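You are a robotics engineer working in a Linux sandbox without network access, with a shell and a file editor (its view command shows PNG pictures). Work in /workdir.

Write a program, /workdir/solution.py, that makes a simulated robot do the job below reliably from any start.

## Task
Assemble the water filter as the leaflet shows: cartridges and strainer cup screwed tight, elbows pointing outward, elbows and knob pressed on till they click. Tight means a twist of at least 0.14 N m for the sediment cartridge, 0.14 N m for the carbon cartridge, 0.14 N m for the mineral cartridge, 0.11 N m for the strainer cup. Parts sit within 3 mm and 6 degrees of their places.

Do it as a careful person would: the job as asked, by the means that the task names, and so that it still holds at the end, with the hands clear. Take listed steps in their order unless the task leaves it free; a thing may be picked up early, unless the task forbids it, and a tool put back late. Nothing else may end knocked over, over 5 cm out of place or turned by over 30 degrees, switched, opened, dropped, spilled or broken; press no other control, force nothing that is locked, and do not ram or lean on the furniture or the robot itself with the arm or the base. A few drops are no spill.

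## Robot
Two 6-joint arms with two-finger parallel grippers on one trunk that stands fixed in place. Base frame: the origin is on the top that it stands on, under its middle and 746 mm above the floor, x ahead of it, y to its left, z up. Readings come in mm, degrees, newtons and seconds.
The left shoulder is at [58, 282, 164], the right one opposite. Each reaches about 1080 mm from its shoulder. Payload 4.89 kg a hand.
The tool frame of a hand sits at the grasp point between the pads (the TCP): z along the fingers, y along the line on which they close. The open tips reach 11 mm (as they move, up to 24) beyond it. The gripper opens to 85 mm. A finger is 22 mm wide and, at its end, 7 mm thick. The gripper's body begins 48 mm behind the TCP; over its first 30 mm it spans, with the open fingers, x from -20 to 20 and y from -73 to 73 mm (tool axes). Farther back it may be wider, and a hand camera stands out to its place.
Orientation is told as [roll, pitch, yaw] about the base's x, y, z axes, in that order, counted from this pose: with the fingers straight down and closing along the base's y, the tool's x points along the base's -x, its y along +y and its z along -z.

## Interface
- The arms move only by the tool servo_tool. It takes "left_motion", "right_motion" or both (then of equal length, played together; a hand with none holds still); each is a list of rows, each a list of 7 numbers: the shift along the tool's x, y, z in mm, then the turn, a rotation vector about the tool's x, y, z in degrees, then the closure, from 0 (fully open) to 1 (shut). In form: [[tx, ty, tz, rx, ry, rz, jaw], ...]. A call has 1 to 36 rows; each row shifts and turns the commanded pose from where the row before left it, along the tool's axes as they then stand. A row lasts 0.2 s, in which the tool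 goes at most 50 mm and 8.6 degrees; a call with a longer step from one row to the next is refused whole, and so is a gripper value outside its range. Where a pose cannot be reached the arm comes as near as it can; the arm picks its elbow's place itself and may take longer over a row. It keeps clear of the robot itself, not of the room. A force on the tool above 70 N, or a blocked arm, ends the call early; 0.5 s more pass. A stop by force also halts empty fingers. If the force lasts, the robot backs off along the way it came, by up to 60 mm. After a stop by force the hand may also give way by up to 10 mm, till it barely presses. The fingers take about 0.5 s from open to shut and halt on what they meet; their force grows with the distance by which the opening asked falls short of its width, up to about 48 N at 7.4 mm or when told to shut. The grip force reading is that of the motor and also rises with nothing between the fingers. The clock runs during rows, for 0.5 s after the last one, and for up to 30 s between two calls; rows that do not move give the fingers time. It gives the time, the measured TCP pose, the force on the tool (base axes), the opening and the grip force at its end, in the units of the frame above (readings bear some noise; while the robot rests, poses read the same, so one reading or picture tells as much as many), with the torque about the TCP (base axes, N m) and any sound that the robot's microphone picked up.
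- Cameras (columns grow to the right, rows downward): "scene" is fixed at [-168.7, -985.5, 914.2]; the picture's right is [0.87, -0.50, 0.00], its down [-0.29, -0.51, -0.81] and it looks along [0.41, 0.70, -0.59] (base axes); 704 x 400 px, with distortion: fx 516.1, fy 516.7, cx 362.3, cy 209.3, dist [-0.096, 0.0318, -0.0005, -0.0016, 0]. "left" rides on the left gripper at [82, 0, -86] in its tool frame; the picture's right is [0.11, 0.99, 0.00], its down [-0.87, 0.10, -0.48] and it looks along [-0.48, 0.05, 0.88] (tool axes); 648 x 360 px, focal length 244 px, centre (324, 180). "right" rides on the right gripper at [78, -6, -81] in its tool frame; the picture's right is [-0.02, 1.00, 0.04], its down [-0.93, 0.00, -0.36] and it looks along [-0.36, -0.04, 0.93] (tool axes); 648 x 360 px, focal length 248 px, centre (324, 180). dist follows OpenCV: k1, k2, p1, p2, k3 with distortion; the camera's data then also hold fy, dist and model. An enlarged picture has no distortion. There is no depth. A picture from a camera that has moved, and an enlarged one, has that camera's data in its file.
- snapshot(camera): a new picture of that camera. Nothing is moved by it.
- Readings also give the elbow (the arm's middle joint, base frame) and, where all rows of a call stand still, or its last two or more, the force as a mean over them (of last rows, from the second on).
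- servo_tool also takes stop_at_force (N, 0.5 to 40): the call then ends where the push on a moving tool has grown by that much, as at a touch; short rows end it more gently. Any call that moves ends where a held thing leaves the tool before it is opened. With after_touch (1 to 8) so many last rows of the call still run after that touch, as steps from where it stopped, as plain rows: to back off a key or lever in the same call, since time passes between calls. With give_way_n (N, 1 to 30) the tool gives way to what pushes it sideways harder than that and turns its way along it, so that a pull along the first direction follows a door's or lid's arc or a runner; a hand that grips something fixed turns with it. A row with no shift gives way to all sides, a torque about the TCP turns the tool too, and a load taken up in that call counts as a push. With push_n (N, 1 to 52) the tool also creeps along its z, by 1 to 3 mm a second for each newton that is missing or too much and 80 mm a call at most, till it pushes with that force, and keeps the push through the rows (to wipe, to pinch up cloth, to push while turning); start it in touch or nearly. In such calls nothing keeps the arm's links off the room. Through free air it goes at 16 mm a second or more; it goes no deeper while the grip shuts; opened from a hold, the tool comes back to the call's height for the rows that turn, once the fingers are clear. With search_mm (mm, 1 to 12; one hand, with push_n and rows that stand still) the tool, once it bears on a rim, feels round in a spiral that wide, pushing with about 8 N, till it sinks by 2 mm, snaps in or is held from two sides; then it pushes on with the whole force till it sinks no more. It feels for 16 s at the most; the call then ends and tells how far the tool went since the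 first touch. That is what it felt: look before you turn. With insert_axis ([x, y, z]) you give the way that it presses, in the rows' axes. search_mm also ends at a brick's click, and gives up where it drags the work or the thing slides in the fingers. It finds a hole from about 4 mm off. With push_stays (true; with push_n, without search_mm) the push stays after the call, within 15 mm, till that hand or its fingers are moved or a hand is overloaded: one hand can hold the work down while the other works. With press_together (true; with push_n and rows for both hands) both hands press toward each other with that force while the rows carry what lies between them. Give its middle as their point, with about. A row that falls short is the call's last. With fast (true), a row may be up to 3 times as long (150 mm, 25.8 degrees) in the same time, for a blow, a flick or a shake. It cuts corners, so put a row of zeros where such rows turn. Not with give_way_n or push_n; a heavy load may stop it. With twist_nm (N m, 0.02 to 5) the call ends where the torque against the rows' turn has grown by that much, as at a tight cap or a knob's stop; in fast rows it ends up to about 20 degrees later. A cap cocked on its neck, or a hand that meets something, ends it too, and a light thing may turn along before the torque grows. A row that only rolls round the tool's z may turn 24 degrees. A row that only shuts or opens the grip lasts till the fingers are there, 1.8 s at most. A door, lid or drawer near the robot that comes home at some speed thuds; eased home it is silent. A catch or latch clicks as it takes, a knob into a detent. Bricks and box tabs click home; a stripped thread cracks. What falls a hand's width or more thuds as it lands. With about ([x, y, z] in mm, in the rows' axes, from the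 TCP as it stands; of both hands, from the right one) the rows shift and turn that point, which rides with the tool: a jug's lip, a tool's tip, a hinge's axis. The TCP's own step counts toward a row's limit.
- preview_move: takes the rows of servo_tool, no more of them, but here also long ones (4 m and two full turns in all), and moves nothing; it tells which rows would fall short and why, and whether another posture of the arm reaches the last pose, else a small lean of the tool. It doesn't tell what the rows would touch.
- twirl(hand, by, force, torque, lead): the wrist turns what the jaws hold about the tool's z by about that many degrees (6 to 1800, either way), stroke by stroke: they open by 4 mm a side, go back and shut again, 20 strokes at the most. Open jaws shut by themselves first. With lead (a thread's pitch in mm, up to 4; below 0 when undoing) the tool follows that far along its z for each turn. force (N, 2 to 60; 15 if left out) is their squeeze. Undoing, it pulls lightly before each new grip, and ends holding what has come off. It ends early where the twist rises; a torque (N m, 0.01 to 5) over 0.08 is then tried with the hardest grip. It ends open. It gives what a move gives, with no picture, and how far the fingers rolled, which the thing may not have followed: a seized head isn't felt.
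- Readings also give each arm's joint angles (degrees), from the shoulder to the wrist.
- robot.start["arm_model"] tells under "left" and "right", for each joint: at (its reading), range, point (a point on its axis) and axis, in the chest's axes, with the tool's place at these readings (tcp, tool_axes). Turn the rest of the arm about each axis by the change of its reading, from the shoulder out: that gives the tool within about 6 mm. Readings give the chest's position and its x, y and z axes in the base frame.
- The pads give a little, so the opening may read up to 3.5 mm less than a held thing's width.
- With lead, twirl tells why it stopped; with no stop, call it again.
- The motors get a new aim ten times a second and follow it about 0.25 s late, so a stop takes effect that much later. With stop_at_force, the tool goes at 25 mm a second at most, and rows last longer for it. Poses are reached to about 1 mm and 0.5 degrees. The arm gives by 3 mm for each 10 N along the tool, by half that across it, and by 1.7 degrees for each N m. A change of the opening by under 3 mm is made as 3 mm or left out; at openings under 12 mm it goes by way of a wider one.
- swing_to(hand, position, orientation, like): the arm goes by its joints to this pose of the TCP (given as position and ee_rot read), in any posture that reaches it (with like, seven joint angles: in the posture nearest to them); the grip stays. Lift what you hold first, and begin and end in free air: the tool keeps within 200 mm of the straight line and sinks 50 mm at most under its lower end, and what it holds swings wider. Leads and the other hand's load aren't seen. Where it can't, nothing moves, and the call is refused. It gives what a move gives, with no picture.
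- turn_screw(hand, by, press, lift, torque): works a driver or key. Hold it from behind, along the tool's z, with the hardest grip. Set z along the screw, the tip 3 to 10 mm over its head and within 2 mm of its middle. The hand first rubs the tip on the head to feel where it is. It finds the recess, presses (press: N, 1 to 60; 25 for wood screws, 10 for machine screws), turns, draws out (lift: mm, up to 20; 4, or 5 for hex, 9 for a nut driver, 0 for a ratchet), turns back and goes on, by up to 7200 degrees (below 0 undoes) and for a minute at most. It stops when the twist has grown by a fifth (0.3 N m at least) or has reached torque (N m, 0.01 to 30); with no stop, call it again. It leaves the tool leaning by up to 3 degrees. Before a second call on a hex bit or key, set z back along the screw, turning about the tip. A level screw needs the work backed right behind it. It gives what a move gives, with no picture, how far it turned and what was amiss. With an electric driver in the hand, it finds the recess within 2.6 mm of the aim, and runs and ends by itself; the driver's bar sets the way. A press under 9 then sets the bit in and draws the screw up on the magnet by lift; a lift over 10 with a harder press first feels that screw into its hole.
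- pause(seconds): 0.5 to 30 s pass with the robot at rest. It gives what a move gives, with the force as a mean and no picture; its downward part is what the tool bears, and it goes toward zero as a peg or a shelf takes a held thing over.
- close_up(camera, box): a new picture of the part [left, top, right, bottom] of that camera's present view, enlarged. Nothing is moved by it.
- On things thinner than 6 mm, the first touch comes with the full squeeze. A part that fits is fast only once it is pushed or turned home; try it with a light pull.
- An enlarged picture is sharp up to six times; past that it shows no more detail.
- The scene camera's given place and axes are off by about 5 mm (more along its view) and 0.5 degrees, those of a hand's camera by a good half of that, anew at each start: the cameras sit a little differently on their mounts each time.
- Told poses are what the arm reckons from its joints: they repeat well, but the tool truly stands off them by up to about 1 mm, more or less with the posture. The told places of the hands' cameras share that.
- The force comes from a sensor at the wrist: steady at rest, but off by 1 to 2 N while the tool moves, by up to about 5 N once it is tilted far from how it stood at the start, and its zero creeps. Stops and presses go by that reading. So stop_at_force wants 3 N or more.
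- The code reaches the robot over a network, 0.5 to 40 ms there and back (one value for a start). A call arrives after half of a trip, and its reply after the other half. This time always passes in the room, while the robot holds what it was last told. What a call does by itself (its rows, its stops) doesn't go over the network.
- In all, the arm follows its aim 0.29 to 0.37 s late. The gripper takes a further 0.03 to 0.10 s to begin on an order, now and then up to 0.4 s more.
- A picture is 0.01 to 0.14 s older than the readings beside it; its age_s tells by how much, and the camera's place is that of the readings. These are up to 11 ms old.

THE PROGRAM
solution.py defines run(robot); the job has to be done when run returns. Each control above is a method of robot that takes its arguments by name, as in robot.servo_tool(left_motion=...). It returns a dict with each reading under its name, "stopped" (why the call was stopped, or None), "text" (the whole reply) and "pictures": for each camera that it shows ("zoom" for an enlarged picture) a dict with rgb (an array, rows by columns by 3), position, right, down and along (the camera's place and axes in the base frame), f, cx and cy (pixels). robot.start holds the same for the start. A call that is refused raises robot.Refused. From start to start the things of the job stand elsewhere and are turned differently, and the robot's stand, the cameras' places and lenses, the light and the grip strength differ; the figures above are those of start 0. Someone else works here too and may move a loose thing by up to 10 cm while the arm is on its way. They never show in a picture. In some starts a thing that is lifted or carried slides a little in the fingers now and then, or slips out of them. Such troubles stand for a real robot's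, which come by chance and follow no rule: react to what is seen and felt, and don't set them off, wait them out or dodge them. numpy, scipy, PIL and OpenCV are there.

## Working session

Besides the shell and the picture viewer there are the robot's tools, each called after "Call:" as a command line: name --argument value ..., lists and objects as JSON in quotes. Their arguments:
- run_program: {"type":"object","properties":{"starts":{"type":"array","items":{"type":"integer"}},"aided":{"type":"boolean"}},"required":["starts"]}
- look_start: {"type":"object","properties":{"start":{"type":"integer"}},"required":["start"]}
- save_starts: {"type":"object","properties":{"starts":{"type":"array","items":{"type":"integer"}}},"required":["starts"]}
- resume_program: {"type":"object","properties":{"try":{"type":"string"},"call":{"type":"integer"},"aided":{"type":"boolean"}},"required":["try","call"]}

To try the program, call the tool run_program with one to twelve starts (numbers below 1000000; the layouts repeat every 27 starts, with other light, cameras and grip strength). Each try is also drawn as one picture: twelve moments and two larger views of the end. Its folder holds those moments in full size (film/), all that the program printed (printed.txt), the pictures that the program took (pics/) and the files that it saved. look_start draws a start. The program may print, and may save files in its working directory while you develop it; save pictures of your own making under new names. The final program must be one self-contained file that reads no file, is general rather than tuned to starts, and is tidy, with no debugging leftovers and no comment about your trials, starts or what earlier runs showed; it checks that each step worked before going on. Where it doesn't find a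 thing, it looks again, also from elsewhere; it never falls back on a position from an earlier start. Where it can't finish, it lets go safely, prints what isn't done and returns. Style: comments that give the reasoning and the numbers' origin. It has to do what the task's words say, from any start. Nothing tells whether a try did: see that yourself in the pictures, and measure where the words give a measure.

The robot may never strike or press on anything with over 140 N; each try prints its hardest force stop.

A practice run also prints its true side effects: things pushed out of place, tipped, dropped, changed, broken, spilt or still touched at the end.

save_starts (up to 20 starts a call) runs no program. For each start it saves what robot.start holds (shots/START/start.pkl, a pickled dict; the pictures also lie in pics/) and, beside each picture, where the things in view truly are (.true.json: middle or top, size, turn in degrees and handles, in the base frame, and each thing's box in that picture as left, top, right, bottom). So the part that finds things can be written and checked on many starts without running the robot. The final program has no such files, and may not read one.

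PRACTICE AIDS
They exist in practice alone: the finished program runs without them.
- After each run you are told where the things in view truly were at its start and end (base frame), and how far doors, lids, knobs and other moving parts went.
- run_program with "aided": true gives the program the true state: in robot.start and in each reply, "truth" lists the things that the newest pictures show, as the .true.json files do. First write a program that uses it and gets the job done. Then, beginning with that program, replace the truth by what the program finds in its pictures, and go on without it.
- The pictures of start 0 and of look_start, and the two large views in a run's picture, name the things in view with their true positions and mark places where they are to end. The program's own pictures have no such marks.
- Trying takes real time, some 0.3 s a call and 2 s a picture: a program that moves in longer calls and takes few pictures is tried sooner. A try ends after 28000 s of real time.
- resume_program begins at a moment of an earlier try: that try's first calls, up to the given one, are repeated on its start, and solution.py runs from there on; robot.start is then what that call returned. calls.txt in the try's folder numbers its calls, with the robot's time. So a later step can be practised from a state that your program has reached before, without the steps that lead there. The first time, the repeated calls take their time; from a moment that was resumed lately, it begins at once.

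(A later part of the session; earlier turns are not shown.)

```bash
cd /workdir && cat src/00_head.py src/10_geom.py src/15_solids.py src/20_shapes.py
```

```text
"""Assembles the water filter in the order of its leaflet."""
import itertools
import math

import cv2
import numpy as np
from scipy.spatial.transform import Rotation


# ---------------------------------------------------------------------------
# Poses (4 x 4 matrices in the base frame; mm and degrees throughout)
# ---------------------------------------------------------------------------

X, Y, Z = np.eye(3)
DOWN = np.diag([-1.0, 1.0, -1.0])  # the tool's axes when its orientation reads zero


def unit(v):
    return v / np.maximum(np.linalg.norm(v, axis=-1, keepdims=True), 1e-9)


def rot(axis, degrees):
    return cv2.Rodrigues(unit(np.asarray(axis, float)) * math.radians(degrees))[0]


def pose(turn=np.eye(3), place=(0, 0, 0)):
    frame = np.eye(4)
    frame[:3, :3], frame[:3, 3] = turn, place
    return frame


def inverse(frame):
    return pose(frame[:3, :3].T, -frame[:3, :3].T @ frame[:3, 3])


def carry(frame, points):
    """Points given in a frame, told in the frame's parent."""
    return np.asarray(points, float) @ frame[:3, :3].T + frame[:3, 3]


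def shifted(frame, by):
    return pose(frame[:3, :3], frame[:3, 3] + by)


def turned(frame, turn, about):
    return pose(turn @ frame[:3, :3], about + turn @ (frame[:3, 3] - about))


def turn_vector(turn):
    return Rotation.from_matrix(turn).as_rotvec(degrees=True)


def angle_between(a, b):
    return math.degrees(math.acos(np.clip(unit(a) @ unit(b), -1, 1)))


def turn_onto(a, b):
    """The smallest turn that takes direction a to direction b."""
    return rot(np.cross(a, b), angle_between(a, b))


def heading(v):
    return math.degrees(math.atan2(v[1], v[0]))


def wrapped(degrees):
    return (degrees + 180) % 360 - 180


def lattice(*axes):
    return np.stack(np.meshgrid(*axes, indexing="ij"), -1).reshape(-1, len(axes)).astype(float)


def spaced(low, high, step):
    """Even steps from low to high, both included, none longer than step."""
    return np.linspace(low, high, math.ceil(np.linalg.norm(np.subtract(high, low)) / step) + 1)



# ---------------------------------------------------------------------------
# Solids: what is in the way of a hand or of a line of sight
# ---------------------------------------------------------------------------

FAR = 3000.0


class Solid:
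    """A box whose upright edges are rounded by `radius` and that is padded all round by `skin`.
    With no length and width it is a cylinder (radius) or a capsule (skin). Lines of sight see a
    cylinder as a cone whose radius grows by `taper` for each mm of height."""

    def __init__(self, frame, half, radius=0.0, skin=0.0, taper=0.0):
        self.frame, self.half = frame, np.array(half, float)
        self.radius, self.skin, self.taper = radius, skin, taper

    def placed(self, frame, scale=1.0, padding=0.0):
        return Solid(frame @ pose(self.frame[:3, :3], scale * self.frame[:3, 3]), scale * self.half,
                     scale * self.radius, scale * self.skin + padding, self.taper)


def block(frame, low, high):
    return Solid(frame @ pose(place=np.add(low, high) / 2), np.subtract(high, low) / 2)


def drum(frame, radius, low, high, taper=0.0):
    return Solid(frame @ pose(place=(low + high) / 2 * Z), (high - low) / 2 * Z, radius, 0, taper)


def rod(a, b, radius):
    along = unit(b - a)
    across = unit(np.cross(along, [0.3, 0.5, 0.7]))
    frame = pose(np.c_[across, np.cross(along, across), along], (a + b) / 2)
    return Solid(frame, np.linalg.norm(b - a) / 2 * Z, skin=radius)


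def corner_distance(a, b):
    return np.sqrt(np.maximum(a, 0) ** 2 + np.maximum(b, 0) ** 2) + np.minimum(np.maximum(a, b), 0)


class Obstacles:
    """Many solids, packed so that one array operation deals with all of them."""

    def __init__(self, solids):
        self.axes = np.array([s.frame[:3, :3] for s in solids], np.float32)
        self.origin = np.array([s.frame[:3, 3] @ s.frame[:3, :3] for s in solids], np.float32)
        self.half = np.array([s.half for s in solids], np.float32)
        self.radius, self.skin, self.taper = np.array(
            [(s.radius, s.skin, s.taper) for s in solids], np.float32).T

    def distances(self, points, which=slice(None)):
        """Signed distance of each solid (rows) to each point (columns)."""
        local = np.asarray(points, np.float32) @ self.axes[which] - self.origin[which, None]
        over = np.abs(local) - self.half[which, None]
        flat = corner_distance(over[..., 0], over[..., 1]) - self.radius[which, None]
        return corner_distance(flat, over[..., 2]) - self.skin[which, None]

    def gap(self, balls, enough=30.0):
        """The least room between these balls (x, y, z, radius) and the solids, up to `enough`."""
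        middle = balls[:, :3].mean(axis=0)
        extent = (np.linalg.norm(balls[:, :3] - middle, axis=1) + balls[:, 3]).max()
        near = self.distances(middle[None])[:, 0] < extent + enough
        if not near.any():
            return enough
        return min(enough, float((self.distances(balls[:, :3], near) - balls[:, 3]).min()))

    def hide(self, points, eyes, shrink=0.1):
        """Which points a solid hides from their eyes. Solids shrink a little, so that points on
        their surface stay in sight."""
        start = np.asarray(points, np.float32) @ self.axes - self.origin[:, None]
        way = np.asarray(eyes - points, np.float32) @ self.axes + np.float32(1e-6)
        is_round = ~self.half[:, :2].any(axis=1)
        extent = self.half + self.skin[:, None] - shrink + np.outer(is_round, [FAR, FAR, 0])
        middle, spread = -start / way, extent[:, None].astype(np.float32) / np.abs(way)
        enter = np.maximum.reduce([*(middle - spread).T, 0 * middle.T[0]]).T
        leave = np.minimum.reduce([*(middle + spread).T, 0 * middle.T[0] + 1]).T
        # Along the line, (distance from the axis)^2 - (the cone's radius)^2 is a t^2 + 2 b t + c.
        girth = np.where(is_round, self.radius + self.skin - shrink, 2 * FAR)[:, None]
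        girth, growth = girth + self.taper[:, None] * start[..., 2], self.taper[:, None] * way[..., 2]
        a = way[..., 0] ** 2 + way[..., 1] ** 2 - growth ** 2
        b = start[..., 0] * way[..., 0] + start[..., 1] * way[..., 1] - girth * growth
        c = start[..., 0] ** 2 + start[..., 1] ** 2 - girth ** 2
        t = np.array([enter, leave, np.clip(-b / np.maximum(a, 1e-6), enter, leave)])
        return ((enter < leave) & ((a * t + 2 * b) * t + c < 0).any(axis=0)).any(axis=0)


# ---------------------------------------------------------------------------
# What the things look like
# ---------------------------------------------------------------------------

class Shape:
    """A thing's edges, colours and solids in its own frame, whose origin is under its foot."""

    def __init__(self, name, spacing):
        self.name, self.spacing = name, spacing  # spacing: mm between the samples of an edge
        self.edges = np.zeros((0, 6))  # point, direction
        self.flanks = np.zeros((0, 8))  # of round faces: point on the axis, axis, radius, taper
        self.spots, self.paints = np.zeros((0, 3)), []
        self.surface, self.solids = np.zeros((1, 3)), []

    def add_slab(self, frame, half_x, half_y, thickness):
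        """A slab whose top face lies round the frame's origin."""
        self.solids.append(block(frame, (-half_x, -half_y, -thickness), (half_x, half_y, 0)))
        corners = carry(frame, np.array([(1, 1, 0), (-1, 1, 0), (-1, -1, 0), (1, -1, 0)]) * [half_x, half_y, 0])
        for a, b in zip(corners, np.roll(corners, 1, axis=0)):
            self.edges = np.r_[self.edges, [[*point, *unit(b - a)] for point in between(a, b, self.spacing)]]

    def add_ring(self, frame, radius, z):
        out = spokes(max(12, round(math.tau * radius / self.spacing)))
        ring = np.c_[carry(frame, radius * out + z * Z), np.cross(Z, out) @ frame[:3, :3].T]
        self.edges = np.r_[self.edges, ring]

    def add_spots(self, points, paint):
        self.spots = np.r_[self.spots, points]
        self.paints += [paint] * len(points)

    def add_turned(self, frame, outline):
        """A body of revolution about the frame's z. The outline runs upward by its corners
        (radius, z, paint of the face that follows); every corner shows as a ring."""
        for (r0, z0, paint), (r1, z1, _) in zip(outline, outline[1:] + outline[-1:]):
            if r0:
                self.add_ring(frame, r0, z0)
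            if z1 > z0:
                taper = (r1 - r0) / (z1 - z0)
                self.solids.append(drum(frame, (r0 + r1) / 2, z0, z1, taper))
                for r, z in between((r0, z0), (r1, z1), self.spacing):
                    self.flanks = np.r_[self.flanks, [[*carry(frame, z * Z), *frame[:3, 2], r, taper]]]
                for r, z in spaced((r0, z0), (r1, z1), 2.5 * self.spacing):
                    self.surface = np.r_[self.surface, carry(frame, r * spokes(24) + z * Z)]
            if paint:
                for r, z in between((r0, z0), (r1, z1), 3 * self.spacing):
                    self.add_spots(carry(frame, r * spokes(math.ceil(2 * r / self.spacing)) + z * Z), paint)

    def outline(self, eyes):
        """Edge points, their directions and whether they show, for each of several eyes. A round
        face adds the two lines along which the line of sight grazes it."""
        foot, axis, radius, taper = np.split(self.flanks, [3, 6, 7], axis=1)
        sight = eyes[:, None] - foot
        along = (sight * axis).sum(axis=-1, keepdims=True)
        toward = sight - along * axis
        cosine = (radius + taper * along) / np.maximum(np.linalg.norm(toward, axis=-1, keepdims=True), 1e-6)
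        grazed = np.abs(cosine[..., 0]) < 1
        aside = np.sqrt(np.maximum(1 - cosine ** 2, 0)) * np.cross(axis, unit(toward))
        rows = [np.broadcast_to(self.edges, (len(eyes), *self.edges.shape))]
        for out in (cosine * unit(toward) + aside, cosine * unit(toward) - aside):
            rows.append(np.concatenate([foot + radius * out, unit(axis + taper * out)], axis=-1))
        points, directions = np.split(np.concatenate(rows, axis=1), 2, axis=-1)
        shows = np.c_[np.ones((len(eyes), len(self.edges)), bool), grazed, grazed]
        return points, directions, shows & self.in_sight(points, eyes)

    def in_sight(self, points, eyes):
        points, eyes = np.broadcast_arrays(points, eyes[:, None])
        hidden = Obstacles(self.solids).hide(points.reshape(-1, 3), eyes.reshape(-1, 3))
        return ~hidden.reshape(points.shape[:2])


def spokes(count):
    angles = np.arange(count) * math.tau / count
    return np.c_[np.cos(angles), np.sin(angles), np.zeros(count)]


def between(a, b, step):
    points = spaced(np.array(a, float), b, step)
    return (points[1:] + points[:-1]) / 2


class Thing:
    """A shape at a place. The whole kit comes larger or smaller by one common scale."""

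    def __init__(self, shape, frame, scale):
        self.shape, self.frame, self.scale = shape, frame, scale

    def at(self, points):
        return carry(self.frame, self.scale * np.asarray(points, float))

    def moved_to(self, frame):
        return Thing(self.shape, frame, self.scale)

    def middle(self):
        return self.at(self.shape.edges[:, 2].max() / 2 * Z)

    def surface(self):
        return self.at(self.shape.surface)

    def lean(self):
        return angle_between(self.frame[:3, 2], Z)

    def solids(self, padding=0.0):
        return [solid.placed(self.frame, self.scale, padding) for solid in self.shape.solids]
```

```bash
cd /workdir && cat src/25_kit.py src/30_kin.py src/35_room.py
```

```text
# ---------------------------------------------------------------------------
# The kit. Its sizes, at scale 1, were measured in close-ups.
# ---------------------------------------------------------------------------

DECK = 34.0  # height of the manifold's top
DISC = 2.0  # thickness of the coloured discs on it
BOARD_TOP = 10.0


class Part(Shape):
    """A loose part. It goes by its foot onto the manifold's `port` (x, y), where it is "screwed",
    "pressed" or just "set". Fingers may take it at the `grip_heights`, of which the first is best."""

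    def __init__(self, name, spacing, port, fastening, grip_heights, inset, foot=DECK + DISC):
        super().__init__(name, spacing)
        self.seat, self.fastening, self.grip_heights = np.array([*port, foot]), fastening, grip_heights
        self.inset = inset
        self.spout = None  # if it has one, along its x: the heading wanted on the manifold

    def rests(self):
        """The ways in which it comes to rest, close enough together for a fit to take over."""
        yaws = [rot(Z, yaw) for yaw in range(0, 360, 12)]
        if self.spout is None:
            return [np.eye(3), rot(Y, 180)] + [yaw @ rot(X, 90) for yaw in yaws]
        return [yaw @ rest for yaw in yaws
                for rest in (np.eye(3), rot(Y, 94) @ rot(Z, 82), rot(Y, 94) @ rot(Z, -82))]


def cartridge(name, colour, port):
    part = Part(name, 4, port, "screwed", (96, 78, 55, 32), 12)
    part.add_turned(pose(), [(7, 0, None), (19.8, 0, "grey"), (19.8, 13.2, colour), (24.2, 18, colour),
                             (24.2, 29.8, "white"), (24.2, 70.2, colour), (24.5, 104, colour),
                             (21, 110, colour), (0, 110, None)])
    return part


def mesh():
    part = Part("mesh strainer", 1.5, (-36, -42), "set", (27, 16), 9, DECK)
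    part.add_turned(pose(), [(0, 0, None), (6.9, 0, "grey"), (7, 27, None), (7, 30.5, None),
                             (5.7, 32, "white"), (0, 32, None)])
    return part


def cup():
    part = Part("strainer cup", 2, (-36, -42), "screwed", (30, 19), 11, DECK)
    part.add_turned(pose(), [(12, 0, None), (16.8, 0, "grey"), (16.8, 12, None), (16, 12, None),
                             (15.9, 35, "grey"), (15.9, 40.2, None), (13.5, 42, "grey"), (0, 42, None)])
    return part


def elbow(name, colour, port, spout):
    part = Part(name, 2, port, "pressed", (28, 6), 10)
    part.add_turned(pose(), [(5.3, 0, None), (11.3, 0, colour), (11.3, 14, None), (9.7, 14, colour),
                             (9.7, 34.6, colour), (6.4, 38, colour), (0, 38, None)])
    part.add_turned(pose(rot(Y, 90), 27 * Z), [(7.8, 5, colour), (7.8, 18.8, None), (6.8, 18.8, None),
                                               (6.8, 22.1, None), (0, 22.1, None)])
    part.spout = spout
    return part


def knob():
    part = Part("flow knob", 2, (36, -42), "pressed", (20,), 9)
    part.add_turned(pose(), [(0, 0, "teal"), (11, 0, "teal"), (11, 11.2, "teal"), (14.7, 11.2, "teal"),
                             (14.9, 23.4, None), (13.1, 26, "teal"), (0, 26, None)])
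    return part


def manifold():
    shape = Shape("manifold", 3)
    shape.add_slab(pose(place=31.5 * Z), 129.7, 69.7, 31.5)  # its rounded rim shows at this height
    shape.solids += [block(pose(), (-126, -66, 0), (126, 66, DECK)), block(pose(), (-132, -72, 0), (132, 72, 6))]
    shape.add_spots(lattice(np.arange(-120, 121, 20), [-13], [DECK]), "white")
    for x, y, radius, colour, stud, height in [
            (-80, 28, 29, "yellow", 5.3, 15), (0, 28, 29, "black", 5.3, 15), (80, 28, 29, "green", 5.3, 15),
            (-102, -42, 16, "red", 4.8, 14.5), (102, -42, 16, "blue", 4.8, 14.5), (36, -42, 12, "grey", 3.3, 12.3)]:
        shape.add_turned(pose(place=(x, y, DECK)), [(radius, 0, None), (radius, DISC, colour), (stud, DISC, None),
                                                    (stud, height, None), (0, height, None)])
    shape.add_turned(pose(place=(-36, -42, DECK)), [(11.6, 0, None), (11.6, 10.4, None), (8.5, 10.4, None)])
    return shape


def board(name, half_x, half_y, pegs):
    shape = Shape(name, 4)
    shape.add_slab(pose(place=BOARD_TOP * Z), half_x, half_y, BOARD_TOP)
    shape.add_spots(lattice(spaced(8 - half_x, half_x - 8, 25), spaced(8 - half_y, half_y - 8, 25), [BOARD_TOP]), "grey")
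    for x, y, radius in pegs:
        shape.add_turned(pose(place=(x, y, BOARD_TOP)), [(radius, 0, None), (radius, 7, None), (0, 7, None)])
    return shape


def leaflet():
    """An A3 sheet that leans back by 30 degrees, with steps for the stand behind it."""
    shape, sheet = Shape("leaflet", 6), pose(rot(X, 60), (0, 75, 135))
    shape.add_slab(sheet, 210, 150, 20)
    shape.add_spots(carry(sheet, lattice(spaced(-200, 200, 25), [-140, 0, 140], [0])), "grey")
    shape.solids += [block(pose(), (-210, front, 0), (210, 195, 1.7 * front)) for front in range(20, 141, 30)]
    return shape


MANIFOLD, LEAFLET = manifold(), leaflet()
BOARDS = (board("cartridge board", 45, 120, [(0, -80, 4.5), (0, 0, 4.5), (0, 80, 4.5)]),
          board("fittings board", 75, 105, [(30, 70, 4), (-35, -70, 4), (35, 0, 12)]))
# In the leaflet's order.
PARTS = (cartridge("sediment cartridge", "yellow", (-80, 28)), cartridge("carbon cartridge", "black", (0, 28)),
         cartridge("mineral cartridge", "green", (80, 28)), mesh(), cup(),
         elbow("red elbow", "red", (-102, -42), 180), elbow("blue elbow", "blue", (102, -42), 0), knob())

# ---------------------------------------------------------------------------
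# The arms: joints, and the room that links and gripper take
# ---------------------------------------------------------------------------

HANDS = ("left", "right")
OTHER = {"left": "right", "right": "left"}
SIDE = {"left": 1, "right": -1}
MIRROR = {hand: np.diag([1.0, SIDE[hand], 1.0]) for hand in HANDS}

# The left arm, as robot.start["arm_model"] describes it; the right one is its mirror image.
ARM_ROOT = np.array([60.0, 420.0, 164.0])
UPPER_ARM, FOREARM, WRIST_LINK, TOOL_LENGTH = 425.0, 392.0, 100.0, 242.0
UPPER_ARM_ASIDE, FOREARM_ASIDE, WRIST_ASIDE = 138.0, 7.0, 134.0
# The model's ranges less a reserve. The fifth joint stays off 0 and 180, where the wrist locks.
JOINT_LOW = np.array([-120.0, -70.0, 12.0, -60.0, 22.0, -172.0])
JOINT_HIGH = np.array([120.0, 105.0, 160.0, 265.0, 158.0, 172.0])


def arm_frames(joints):
    """Of the left arm: its plane's axes, the elbow and wrist in them, and the wrist's axes."""
    lean, bend = np.radians([joints[1], joints[1] + joints[2]])
    plane = rot(Z, -joints[0])
    elbow = UPPER_ARM * np.array([math.sin(lean), 0, math.cos(lean)])
    wrist = elbow + FOREARM * np.array([math.sin(bend), 0, math.cos(bend)])
    return plane, elbow, wrist, plane @ rot(Y, joints[1] + joints[2] - joints[3])


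def tool_pose(hand, joints):
    plane, _, wrist, axes = arm_frames(joints)
    turn = axes @ rot(X, joints[4] - 90) @ rot(Z, joints[5]) @ DOWN
    place = (ARM_ROOT + plane @ (wrist - WRIST_ASIDE * Y) + WRIST_LINK * axes[:, 0]
             + TOOL_LENGTH * turn[:, 2])
    return pose(MIRROR[hand] @ turn @ MIRROR[hand], MIRROR[hand] @ place)


def joints_for(hand, tool):
    """The joint angles for a tool pose, elbow up and wrist unflipped; None if out of reach."""
    turn = MIRROR[hand] @ tool[:3, :3] @ MIRROR[hand]
    centre = MIRROR[hand] @ tool[:3, 3] - TOOL_LENGTH * turn[:, 2] - ARM_ROOT
    ahead_squared = centre[0] ** 2 + centre[1] ** 2 - WRIST_ASIDE ** 2
    if ahead_squared < 100.0 ** 2:  # nearer to its own axis the first joint would whip round
        return None
    ahead = math.sqrt(ahead_squared)
    swivel = heading(centre) + heading([ahead, WRIST_ASIDE])
    rest = rot(Z, -swivel) @ turn @ DOWN
    pitch = math.atan2(rest[0, 2], rest[2, 2])
    out, up = ahead - WRIST_LINK * math.cos(pitch), centre[2] + WRIST_LINK * math.sin(pitch)
    cosine = (out ** 2 + up ** 2 - UPPER_ARM ** 2 - FOREARM ** 2) / (2 * UPPER_ARM * FOREARM)
    if abs(cosine) > 1:
        return None
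    bend = math.acos(cosine)
    lean = math.atan2(out, up) - math.atan2(FOREARM * math.sin(bend), UPPER_ARM + FOREARM * cosine)
    joints = np.degrees([math.radians(wrapped(-swivel)), lean, bend, lean + bend - pitch,
                         math.acos(np.clip(rest[1, 2], -1, 1)), math.atan2(rest[1, 0], rest[1, 1])])
    return joints if np.all((joints >= JOINT_LOW) & (joints <= JOINT_HIGH)) else None


def tip_reach(opening):
    """How far the fingertips stand beyond the TCP. They swing on links of 57 mm; this gives
    the data sheet's 11 mm when open and 24 mm when shut."""
    return math.sqrt(57.15 ** 2 - (opening / 2 - 5.5) ** 2) - 32.6


def gripper_boxes(opening, lens):
    """The gripper as boxes (low corner, high corner, safety margin) in the tool's axes, pads
    first. Sizes are the data sheet's or were read off pictures of one hand by the other."""
    tip, half = tip_reach(opening), opening / 2
    finger = [((-11, half, tip - 38), (11, half + 7, tip), 0),  # pad
              ((-11, half + 7, tip - 38), (11, half + 13, tip - 6), 0),  # its backing
              ((-16, half, tip - 55), (16, half + 31, tip - 38), 2),  # knuckle
              ((-18, 0, -66), (18, max(half + 31, half / 2 + 50), min(tip - 55, -40)), 2),  # links
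              ((-20, 0, -96), (20, 63 + half / 6, -66), 2)]  # cranks
    boxes = []
    for low, high, margin in finger:
        boxes.append((np.array(low, float), np.array(high, float), margin))
        boxes.append((np.array([low[0], -high[1], low[2]], float),
                      np.array([high[0], -low[1], high[2]], float), margin))
    boxes.append((np.array([-54.0, -16, -122]), np.array([-20.0, 16, -84]), 3))  # plug housing
    boxes.append((lens + [-40, -15, -38], lens + [17, 15, 3], 6))  # camera and bracket
    return boxes


def gripper_points(opening, lens):
    """Rows of (x, y, z, radius) that cover the gripper; close-set on the fingers."""
    rows = []
    for low, high, margin in gripper_boxes(opening, lens):
        points = lattice(*(spaced(a, b, 12 if margin else 4.5) for a, b in zip(low, high)))
        points = points[np.any((points == low) | (points == high), axis=1)]
        rows.append(np.c_[points, np.full(len(points), margin)])
    rows.append([(0, 0, z, 41) for z in range(-118, -200, -16)])  # round body, 75 mm across
    return np.vstack(rows)


def arm_links(hand, joints):
    """The links as (end, end, radius): shoulder, upper arm, elbow, forearm, three of the wrist."""
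    plane, elbow, wrist, axes = arm_frames(joints)

    def at(point, aside):
        return ARM_ROOT + plane @ (point - aside * Y)

    centre = at(wrist, WRIST_ASIDE) + WRIST_LINK * axes[:, 0]
    along = -(axes @ rot(X, joints[4] - 90))[:, 2]
    links = [(ARM_ROOT, at(0 * X, 160), 64),
             (at(0 * X, UPPER_ARM_ASIDE), at(elbow, UPPER_ARM_ASIDE), 54),
             (at(elbow, 160), at(elbow, FOREARM_ASIDE), 62),
             (at(elbow, FOREARM_ASIDE), at(wrist, FOREARM_ASIDE), 42),
             (at(wrist, -15), at(wrist, WRIST_ASIDE), 44),
             (at(wrist, WRIST_ASIDE) - 20 * axes[:, 0], centre, 44),
             (centre - 32 * along, centre + 50 * along, 44)]
    return [(MIRROR[hand] @ a, MIRROR[hand] @ b, radius) for a, b, radius in links]


def link_balls(links):
    return np.vstack([np.c_[points, np.full(len(points), radius)]
                      for points, radius in ((spaced(a, b, 30), r) for a, b, r in links)])


# ---------------------------------------------------------------------------
# Keeping clear: what one arm must not meet, and ways round it
# ---------------------------------------------------------------------------

SELF_MARGIN = 22.0  # preview_move reports a shortfall from about this near to the other links
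CEILING = 765.0  # a shelf hangs on the wall from about 780 mm up


def resting_joints(swivel=0.0):
    """Folded back over its own foot with the hand turned outward, an arm leaves the table free."""
    return np.array([swivel, -45.0, 105.0, 60.0, 150.0, 0.0])


def robot_stand():
    """The fixed parts of the robot: the arms' feet on their plates, and the mast between them."""
    here = pose()
    solids = [drum(here, 64, -20, 60), drum(here, 50, 0, 110),
              block(here, (-120, -38, 85), (85, 38, 122)),
              rod(110 * Z, np.array([-220.0, 0, 820]), 42)]
    for hand in HANDS:
        foot = pose(place=MIRROR[hand] @ ARM_ROOT * [1, 1, 0])
        solids += [drum(foot, 64 + SELF_MARGIN, 0, 250), drum(foot, 78 + SELF_MARGIN, 0, 50),
                   block(foot, (-100, -100, -20), (100, 100, 2))]
    return solids


class Room:
    """What stands round one arm: the things on the table, the robot and the other arm."""

    def __init__(self, hand, things, lenses, other_joints):
        self.hand, self.lens, self.other_joints = hand, lenses[hand], other_joints
        other = OTHER[hand]
        tool = tool_pose(other, other_joints)
        solids = [rod(a, b, radius + SELF_MARGIN) for a, b, radius in arm_links(other, other_joints)]
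        for solid in [drum(tool, 40, -200, -96)] + [
                block(tool, low, high) for low, high, _ in gripper_boxes(85, lenses[other])]:
            solid.skin = SELF_MARGIN
            solids.append(solid)
        solids.append(block(pose(), (250, -FAR, CEILING), (FAR, FAR, FAR)))
        self.obstacles = Obstacles(things + solids + robot_stand())
        self.grippers = {}

    def gripper(self, opening):
        key = round(opening * 2) / 2
        if key not in self.grippers:
            self.grippers[key] = gripper_points(key, self.lens)
        return self.grippers[key]

    def gap(self, joints, opening, load=None):
        """The least room left round arm, gripper and load (balls in the tool's axes)."""
        if joints is None:
            return -FAR
        links, tool = arm_links(self.hand, joints), tool_pose(self.hand, joints)
        gap = self.obstacles.gap(link_balls(links[3:]))
        if gap < -SELF_MARGIN:
            return gap
        gripper = self.gripper(opening)
        own_arm = Obstacles([rod(a, b, radius + SELF_MARGIN - 4) for a, b, radius in links[:4]])
        fingers = gripper[:, 3] == 0
        for group in (gripper[fingers], gripper[~fingers], load):
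            if group is not None:
                balls = np.c_[carry(tool, group[:, :3]), group[:, 3]]
                gap = min(gap, self.obstacles.gap(balls, max(gap, 0)), own_arm.gap(balls, 30))
        return gap

    def gap_at(self, tool, opening, load=None):
        return self.gap(joints_for(self.hand, tool), opening, load)

    def leg_is_clear(self, start, goal, opening, load):
        """Whether turning the joints evenly from start to goal keeps 12 mm of room, which covers
        the corners that the arm cuts. Near an end that has less, that end's room has to do."""
        ends = [tool_pose(self.hand, joints) for joints in (start, goal)]
        length = (np.linalg.norm(ends[1][:3, 3] - ends[0][:3, 3])
                  + 2.5 * np.abs(goal - start).max())  # a degree moves the camera about 2.5 mm
        first, last = (min(self.gap(joints, opening, load), 12) - 1 for joints in (start, goal))
        shares = spaced(0, 1, 18 / max(length, 1))[1:-1]
        return all(self.gap(start + share * (goal - start), opening, load)
                   >= min(12, first + 0.05 * share * length, last + 0.05 * (1 - share) * length)
                   for share in np.r_[shares[::4], np.delete(shares, np.s_[::4])])

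    def route(self, start, goal, opening, load=None):
        """Joint waypoints from start to goal, as low as the things in between allow; or None."""
        def raised(joints, height):
            tool = tool_pose(self.hand, joints)
            above = joints_for(self.hand, shifted(tool, max(height - tool[2, 3], 0) * Z))
            return joints if above is None else above

        def is_clear(way):
            free = min(self.gap(way[0], opening, load), self.gap(way[-1], opening, load), 8) - 0.5
            return (all(self.gap(joints, opening, load) >= free for joints in way[1:-1])
                    and all(self.leg_is_clear(a, b, opening, load) for a, b in zip(way, way[1:])))

        def ways():
            lowest = min(tool_pose(self.hand, joints)[2, 3] for joints in (start, goal))
            yield [start, goal]
            for height in np.arange(lowest + 40, 420, 40):
                yield [start, raised(start, height), raised(goal, height), goal]
            # Last, a detour by a third waypoint, drawn ever farther from the direct way.
            dice = np.random.default_rng(0)
            for spread in np.linspace(8, 40, 150):
                height = dice.uniform(lowest, 400)
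                a, b = raised(start, height), raised(goal, height)
                between = a + dice.uniform(0, 1, 6) * (b - a) + dice.normal(0, spread, 6)
                if joints_for(self.hand, tool_pose(self.hand, between)) is not None:
                    yield [start, a, np.clip(between, JOINT_LOW, JOINT_HIGH), b, goal]

        return next(filter(is_clear, ways()), None)
```

```bash
cd /workdir && cat src/40_view.py src/45_table.py
```

```text
# ---------------------------------------------------------------------------
# Pictures, and fitting shapes to them
# ---------------------------------------------------------------------------

def joined(pictures):
    """One picture from close-ups taken from one place: (tones, focal length, centre). Tones are
    logarithms, so that the close-ups' different exposures can be evened out where they overlap."""
    focal = min(picture["f"] for picture in pictures)
    corners = [(np.array([(0, 0), picture["rgb"].shape[1::-1]]) - [picture["cx"], picture["cy"]])
               * focal / picture["f"] for picture in pictures]
    low, high = np.min(corners, axis=(0, 1)), np.max(corners, axis=(0, 1))
    width, height = np.round(high - low).astype(int)
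    tones = np.full((height, width, 3), np.nan, np.float32)
    gains = [np.zeros(3, np.float32)]
    for picture, (corner, _) in zip(pictures, corners):
        zoom = focal / picture["f"]
        placing = np.c_[zoom * np.eye(2), corner - low + (zoom - 1) / 2]
        tile = cv2.warpAffine(np.log(picture["rgb"] + np.float32(DARK)), placing, (width, height),
                              borderValue=(np.nan,) * 3)
        overlap = (tones - tile)[np.isfinite(tones + tile)[..., 0]]
        if overlap.size:
            gains.append(np.median(overlap, axis=0))
        tones = np.where(np.isnan(tones), tile + gains[-1], tones)
    return tones - np.mean(gains, axis=0), focal, -low - 0.5


DARK = 30.0  # added before the logarithm, so that the grain in dark areas isn't blown up


CHANCE = 0.3  # how well a wrongly placed edge matches on average
HUES = {"red": (2, 22), "yellow": (45, 18), "green": (125, 35), "teal": (172, 32), "blue": (221, 20)}
PAINTS = [*HUES, "grey", "white", "black"]


def paint_evidence(rgb):
    """For each paint, how much each pixel speaks for (above zero) or against it. The limits are
    wide because light and colour cast vary; the edges decide, paints only tell like shapes apart."""
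    def rising(values, low, high):
        return np.clip((values - low) / (high - low), 0, 1)

    hue, saturation, value = cv2.split(cv2.cvtColor(np.nan_to_num(rgb).clip(0), cv2.COLOR_RGB2HSV))
    vivid, pale = rising(saturation, 0.12, 0.3), rising(saturation * value / (value + 15), 0.38, 0.15)
    coloured = [vivid * rising(np.abs(wrapped(hue - middle)), spread + 8, spread - 8) - 0.4
                for middle, spread in HUES.values()]
    plain = [pale, pale * rising(value, 50, 110), rising(value, 150, 70) * pale]
    return np.array(coloured + [0.7 * (paint - 0.7) for paint in plain], np.float16)


class Camera:
    """A hand's camera. Its mount and colour cast are corrected once it has seen the manifold."""

    def __init__(self, picture, tool):
        axes = np.c_[picture["right"], picture["down"], picture["along"]]
        self.mount = inverse(tool) @ pose(Rotation.from_matrix(axes).as_matrix(), picture["position"])
        self.focal, self.size = picture["f"], np.array(picture["rgb"].shape[1::-1])
        self.cast = np.ones(3, np.float32)


class View:
    """A picture from a hand's camera, with the solids of the robot that stood in its way."""

    def __init__(self, pictures, tool, camera, blockers):
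        self.tones, self.focal, self.centre = joined(pictures)
        self.tool, self.camera, self.blockers = tool, camera, blockers
        smooth = cv2.GaussianBlur(self.tones, (5, 5), 0.8)
        dx, dy = (np.nan_to_num(cv2.Sobel(smooth, -1, *order, scale=1 / 8)) for order in ((1, 0), (0, 1)))
        # Gradients with their angle doubled: light-to-dark and dark-to-light then count alike.
        doubled = cv2.GaussianBlur(np.dstack([(dx * dx - dy * dy).sum(axis=2), (2 * dx * dy).sum(axis=2)]),
                                   (3, 3), 0.6)
        steepness = np.linalg.norm(doubled, axis=2, keepdims=True) ** 0.5
        grain = max(3 * np.median(steepness[::4, ::4]), 0.025)
        self.slopes = doubled / (steepness * grain + 1e-9)  # length 1 for an edge just above the grain

        self.paints = paint_evidence((np.exp(smooth) - np.float32(DARK)) / camera.cast)
        self.charts = {}

    def chart(self, cell):
        """Evidence for edges of eight directions, then for each paint, in cells of so many pixels.
        Where edges run every way, as in print, none of them counts."""
        if cell not in self.charts:
            length = np.linalg.norm(self.slopes, axis=2)
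            steep = np.array([cv2.dilate(2 * self.slopes @ way[:2].astype(np.float32) - length,
                                         np.ones((2 * cell + 1,) * 2, np.uint8))[::cell, ::cell]
                              for way in spokes(8)]).clip(0)
            edges = steep ** 2 / (steep ** 2 + 1)
            chart = np.r_[edges - np.maximum(edges.mean(axis=0), CHANCE), self.paints[:, ::cell, ::cell]]
            chart[:, np.isnan(self.tones[::cell, ::cell, 0])] = 0
            self.charts[cell] = np.pad(np.round(100 * chart).astype(np.int8), ((0, 0), (1, 1), (1, 1)))
        return self.charts[cell]

    def frame(self):
        return self.tool @ self.camera.mount

    def pixels(self, points):
        local = carry(inverse(self.frame()), points)
        return local[..., :2] / np.maximum(local[..., 2:], 1) * self.focal + self.centre

    def contains(self, pixels):
        return np.all((pixels > 3) & (pixels < np.array(self.tones.shape[1::-1]) - 4), axis=-1)

    def spots_of(self, thing, others=()):
        """Which of the thing's paint spots show, and their pixels as an index (rows, columns)."""
        spots = thing.at(thing.shape.spots)
        hidden = Obstacles(self.blockers + thing.solids() + list(others)).hide(spots, self.frame()[:3, 3])
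        shows = self.contains(self.pixels(spots)) & ~hidden
        return shows, tuple(self.pixels(spots[shows]).round().astype(int).T[::-1])

    def match(self, thing, reach, others):
        """Pairs the thing's edges with the picture's, looking about `reach` mm to each side.
        Gives the points, the directions across the edges, the offsets found and their trust."""
        eye = self.frame()[:3, 3]
        points, directions, shows = thing.shape.outline(carry(inverse(thing.frame), [eye]) / thing.scale)
        points, directions = thing.at(points[shows]), directions[shows] @ thing.frame[:3, :3].T
        seen = self.contains(self.pixels(points))
        seen[seen] = ~Obstacles(self.blockers + others).hide(points[seen], eye, shrink=-1)
        if not seen.any():
            return np.zeros((0, 3)), np.zeros((0, 3)), np.zeros(0), np.zeros(0)
        points, directions = points[seen], directions[seen]
        across = unit(np.cross(points - eye, directions))
        pixel = np.mean((points - eye) @ self.frame()[:3, 2]) / self.focal  # in mm
        reach = max(reach, pixel)
        steps = np.arange(-math.ceil(4 * reach / pixel), math.ceil(4 * reach / pixel) + 1) * pixel / 1.5
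        at = self.pixels(points)
        probes = at[:, None] + steps[:, None] * (self.pixels(points + across) - at)[:, None]
        u, v = unit(self.pixels(points + directions) - at).T
        slopes = cv2.remap(self.slopes, probes.astype(np.float32), None, cv2.INTER_CUBIC)
        aligned = slopes[..., 0] * (v * v - u * u)[:, None] - slopes[..., 1] * (2 * u * v)[:, None]
        steep = np.maximum(2 * aligned - np.linalg.norm(slopes, axis=2), 0)  # zero from 30 degrees off
        before, peak, after = steep[:, :-2], steep[:, 1:-1], steep[:, 2:]
        is_peak = (peak > before) & (peak >= after)
        offsets = steps[1:-1] + is_peak * (steps[1] - steps[0]) * (after - before) / np.maximum(
            2 * (2 * peak - before - after), 1e-6)
        trust = is_peak * peak ** 2 / (peak ** 2 + 1) * np.exp(-0.5 * (offsets / reach) ** 2)
        best = np.arange(len(points)), trust.argmax(axis=1)
        return points, across, offsets[best], trust[best]


FREE = (4, 4, 4, 12, 12, 12, 0)
FLAT = (4, 4, 0, 0, 0, 3, 0)
FINE, COARSE = (3, 2, 1.5, 1, 0.7, 0.5, 0.3, 0.3), (6, 5, 4, 3, 2, 1.5, 1, 1)


def fit(thing, views, freedom=FREE, reaches=FINE, others=(), remount=False):
    """Moves the thing till its edges lie on those in the views. `freedom` tells how far it may be
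    off: shifts, turns about the base's axes and scale. With `remount` the camera's place on the
    hand, which the views share, is corrected as well."""
    freedom = np.r_[freedom, np.repeat([3, 0.5], 3) * remount]
    gone = np.zeros(len(freedom))
    for reach in reaches:
        middle, normal, pull = thing.middle(), np.eye(len(freedom)), -gone
        for view in views:
            points, across, offsets, trust = view.match(thing, reach, list(others))
            axes, eye = view.frame()[:3, :3], view.frame()[:3, 3]
            effect = freedom * np.c_[across, np.radians(np.cross(points - middle, across)),
                                     (across * (points - middle)).sum(axis=1),
                                     -across @ axes, -np.radians(np.cross(points - eye, across)) @ axes]
            weighted = effect.T * trust / (2 * reach) ** 2
            normal, pull = normal + weighted @ effect, pull + weighted @ offsets
        step = np.linalg.solve(normal, pull)
        gone += step
        shift, spin, (growth,), slide, swivel = np.split(step * freedom, [3, 6, 7, 10])
        frame = turned(thing.frame, rot(spin, np.linalg.norm(spin)), middle)
        thing = Thing(thing.shape, shifted(frame, shift + growth * (frame[:3, 3] - middle)), thing.scale * (1 + growth))
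        views[0].camera.mount @= pose(rot(swivel, np.linalg.norm(swivel)), slide)
    return thing


def sweep(thing, frames, shifts, views, step, samples):
    """The evidence for the thing in each of the frames (rows), shifted by each shift (columns)."""
    shape, axes, places = thing.shape, frames[:, :3, :3], frames[:, :3, 3]
    paints = np.array([8 + PAINTS.index(paint) for paint in shape.paints])
    scores = np.zeros((len(frames), len(shifts)), np.float32)
    # Within a patch of the table the thing shows much the same outline.
    patches = np.unique((shifts - shifts.min(axis=0)) // 130, axis=0, return_inverse=True)[1].ravel()
    for view, patch in itertools.product(views, np.unique(patches)):
        camera, here = view.frame(), shifts[patches == patch]
        sight = camera[:3, 3] - here.mean(axis=0)
        cell = max(1, round(0.5 * step * view.focal / camera[2, 3]))
        chart = view.chart(cell)
        eyes = np.einsum("fi,fij->fj", sight - places, axes) / thing.scale
        points, directions, shows = shape.outline(eyes)
        shows = np.c_[shows, shape.in_sight(shape.spots, eyes)]
        points = np.concatenate([points, np.broadcast_to(shape.spots, (len(frames), *shape.spots.shape))], axis=1)
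        to_camera = axes.transpose(0, 2, 1) @ camera[:3, :3]
        points = thing.scale * points @ to_camera + ((places - sight) @ camera[:3, :3])[:, None]
        across = np.cross(points[:, :directions.shape[1]], directions @ to_camera)
        layers = np.c_[np.round(np.arctan2(across[..., 1], across[..., 0]) * 8 / math.pi).astype(int) % 8,
                       np.tile(paints, (len(frames), 1))]
        # An even pick of what shows, weighted to stand for all of it.
        counts = shows.sum(axis=1)
        picks = np.take_along_axis(np.argsort(~shows, axis=1, kind="stable"),
                                   (np.outer(counts, np.arange(samples) + 0.5) / samples).astype(int), 1)
        lens = np.array([[view.focal, 0, view.centre[0] + 1.5 * cell], [0, view.focal, view.centre[1] + 1.5 * cell], [0, 0, cell]])
        moves = (lens @ camera[:3, :3].T @ (here - here.mean(axis=0)).T).astype(np.float32)
        for row, pick in enumerate(picks):
            u, v, depth = (lens @ points[row, pick].T).astype(np.float32)[:, :, None] + moves[:, None]
            cells = ((v / depth).clip(0, chart.shape[1] - 1).astype(np.int32) * chart.shape[2]
                     + (u / depth).clip(0, chart.shape[2] - 1).astype(np.int32))
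            found = chart.take(cells + layers[row, pick, None] * chart[0].size)
            scores[row, patches == patch] += found.sum(axis=0, dtype=np.int32) * counts[row] / samples
    return scores


def candidates(thing, turns, spots, views, step, count):
    """The likeliest placings of the thing, turned in one of these ways and resting on one of these
    spots, which lie `step` apart. A quick first pass leaves few spots for the thorough one."""
    frames = []
    for turn in turns:
        tipped = thing.moved_to(pose(turn))
        frames.append(pose(turn, -np.r_[tipped.middle()[:2], tipped.surface()[:, 2].min()]))
    frames = np.array(frames)
    if len(spots) > 1500:
        spots = spots[np.argsort(-sweep(thing, frames, spots, views, step, 24).max(axis=0))[:1500]]
    scores = sweep(thing, frames, spots, views, step, 120)
    alike = np.einsum("aij,bij->ab", frames[:, :3, :3], frames[:, :3, :3]) > 1 + 2 * math.cos(math.radians(35))
    for _ in range(count):
        row, column = np.unravel_index(scores.argmax(), scores.shape)
        yield thing.moved_to(shifted(frames[row], spots[column]))
        scores[np.ix_(alike[row], np.linalg.norm(spots - spots[column], axis=1) < 3 * step)] = -np.inf


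class Sighting:
    """A fitted thing with the evidence for it: `weight` in all, which ranks rival fits, and
    `quality` per sample in sight. A coloured thing counts for nothing without its colour."""

    def __init__(self, thing, views, others=(), reach=0.5):
        layers = np.array([PAINTS.index(paint) for paint in thing.shape.paints])
        evidence, colour = [np.zeros(20)], 0.0
        for view in views:
            shows, pixels = view.spots_of(thing, others)
            paints = view.paints[(layers[shows], *pixels)].astype(float)
            evidence += [view.match(thing, reach, list(others))[3] - CHANCE, paints]
            colour += paints[layers[shows] < len(HUES)].sum()
        evidence = np.concatenate(evidence) - (colour < 0)
        self.thing, self.weight, self.quality = thing, evidence.sum(), evidence.mean()


def best_fit(guesses, views, freedom=FREE, reaches=FINE, others=(), retries=0):
    """The best of the fits from these guesses. Since a fit can stick on a neighbouring edge, it is
    then retried from a little aside."""
    def attempt(guess):
        return Sighting(fit(guess, views, freedom, reaches, others), views, others, max(reaches[-1], 0.5))

    best = max(map(attempt, guesses), key=lambda sighting: sighting.weight)
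    for nudge in np.random.default_rng(0).normal(0, 0.6, (retries, 6)) * freedom[:6]:
        frame = turned(best.thing.frame, rot(nudge[3:], np.linalg.norm(nudge[3:])), best.thing.middle())
        rival = attempt(best.thing.moved_to(shifted(frame, nudge[:3])))
        if rival.weight > best.weight + 0.03 * abs(best.weight):
            best = rival
    return best


def colour_cast(thing, views):
    """How the camera tints the thing's white and grey faces, where they aren't overexposed."""
    colours = [np.full((1, 3), 100, np.float32)]
    for view in views:
        shows, pixels = view.spots_of(thing)
        colours.append(np.exp(view.tones[pixels][np.isin(thing.shape.paints, ["white", "grey"])[shows]]) - DARK)
    colours = np.concatenate(colours)
    colours = colours[colours.max(axis=1) < 245]
    return np.median(colours / colours.mean(axis=1, keepdims=True), axis=0)


# ---------------------------------------------------------------------------
# What is known of the table
# ---------------------------------------------------------------------------

SEEN = 0.1  # the least quality of a sighting that is believed


def squared(thing):
    """A resting part without what is noise in its fit: if it stands, it stands straight, and a
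    round one, whose roll can't be seen, has its x level."""
    turn, axis = thing.frame[:3, :3], thing.frame[:3, 2]
    if not 5 < thing.lean() < 175:
        axis = np.sign(axis[2]) * Z
    if thing.shape.spout is None:
        level = unit(np.cross(Z, axis) + 1e-6 * X)
        squaring = np.c_[level, np.cross(axis, level), axis] @ turn.T
    else:
        squaring = turn_onto(turn[:, 2], axis)
    return thing.moved_to(turned(thing.frame, squaring, thing.middle()))


class Table:
    """The things as they were last seen."""

    def __init__(self):
        self.things = {}  # by shape
        self.mounted = []  # the parts that are done; they go with the manifold

    def height(self):
        return self.things[MANIFOLD].frame[2, 3]

    def scale(self):
        return self.things[MANIFOLD].scale

    def seated(self, part):
        """The part as it is to sit on the manifold."""
        base = self.things[MANIFOLD]
        return Thing(part, pose(base.frame[:3, :3] @ rot(Z, part.spout or 0), base.at(part.seat)), base.scale)

    def note(self, thing):
        self.things[thing.shape] = squared(thing) if thing.shape in PARTS else thing
        self.things.update({part: self.seated(part) for part in self.mounted})

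    def solids(self, without=None):
        return [solid for shape, thing in self.things.items() if shape is not without for solid in thing.solids()]

    def obstacles(self, without=None, margin=0.0):
        """What an arm has to keep off, all but the faces that things lie on padded by the margin.
        A margin below zero lets the fingers nudge loose parts."""
        if LEAFLET not in self.things:  # till it is seen, keep out of where it may stand
            return [block(pose(), (490, -330, 0), (FAR, 440, 200)), block(pose(), (530, -330, 0), (FAR, 440, 275)),
                    block(pose(), (590, -FAR, 0), (FAR, FAR, FAR))]
        # The wall runs close behind the leaflet's stand, askew by up to 7 degrees either way.
        wall = self.things[LEAFLET].at((0, 210, 0))
        solids = [block(pose(rot(Z, skew), wall), (0, -FAR, -FAR), (FAR, FAR, FAR)) for skew in (-7, 7)]
        solids.append(block(pose(), (-FAR, -FAR, -FAR), (FAR, FAR, self.height())))
        for shape, thing in self.things.items():
            if shape in BOARDS:
                solids += thing.solids()[:1] + thing.solids(np.clip(margin, 0, 1.5))[1:]
            elif shape is not without:
                solids += thing.solids(margin if shape in PARTS and shape not in self.mounted else max(margin, 0))
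        return solids

    def spots(self, area, step, heights):
        """Places in the area (two corners) on which a part could rest without being in something."""
        spots = lattice(*(np.arange(low, high, step) for low, high in np.transpose(area)), self.height() + self.scale() * np.array(heights))
        on_deck = Obstacles(self.things[MANIFOLD].solids()[:1]).distances(spots)[0] < 8
        spots = spots[on_deck | (spots[:, 2] < self.height() + DECK / 2)]
        for shape in self.things.keys() - set(BOARDS):
            spots = spots[Obstacles(self.things[shape].solids()).distances(spots + 8 * Z).min(axis=0) > 0]
        return spots

    def is_possible(self, thing):
        """Whether the thing would neither stick in the table or in another thing."""
        others = Obstacles([solid for shape, other in self.things.items()
                            if shape is not thing.shape and shape not in BOARDS for solid in other.solids()])
        return (thing.surface()[:, 2].min() > self.height() - 4
                and np.mean(others.distances(thing.surface()).min(axis=0) < 0) < 0.15)

    def search(self, shape, surveys):
        """Looks for a part or board in areas, given with their views, and notes it if it is there."""
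        model, others, sightings = Thing(shape, pose(), self.scale()), self.solids(), []
        for area, views in surveys:
            if shape in BOARDS:
                guesses = candidates(model, [rot(Z, yaw) for yaw in range(0, 360, 4)], self.spots(area, 7, [0]), views, 7, 12)
                sightings.append(best_fit(guesses, views, FLAT, COARSE, others))
            else:
                step = 1 + shape.spacing
                guesses = candidates(model, shape.rests(), self.spots(area, step, [0, BOARD_TOP, DECK]), views, step, 14)
                guesses = list(filter(self.is_possible, (fit(guess, views, reaches=FINE[:3]) for guess in guesses)))
                if guesses:
                    sightings.append(best_fit(guesses, views, FREE, FINE[1:], others, retries=6))
        sightings = [sighting for sighting in sightings if sighting.quality > SEEN]
        if sightings:
            self.note(max(sightings, key=lambda sighting: sighting.weight).thing)
```

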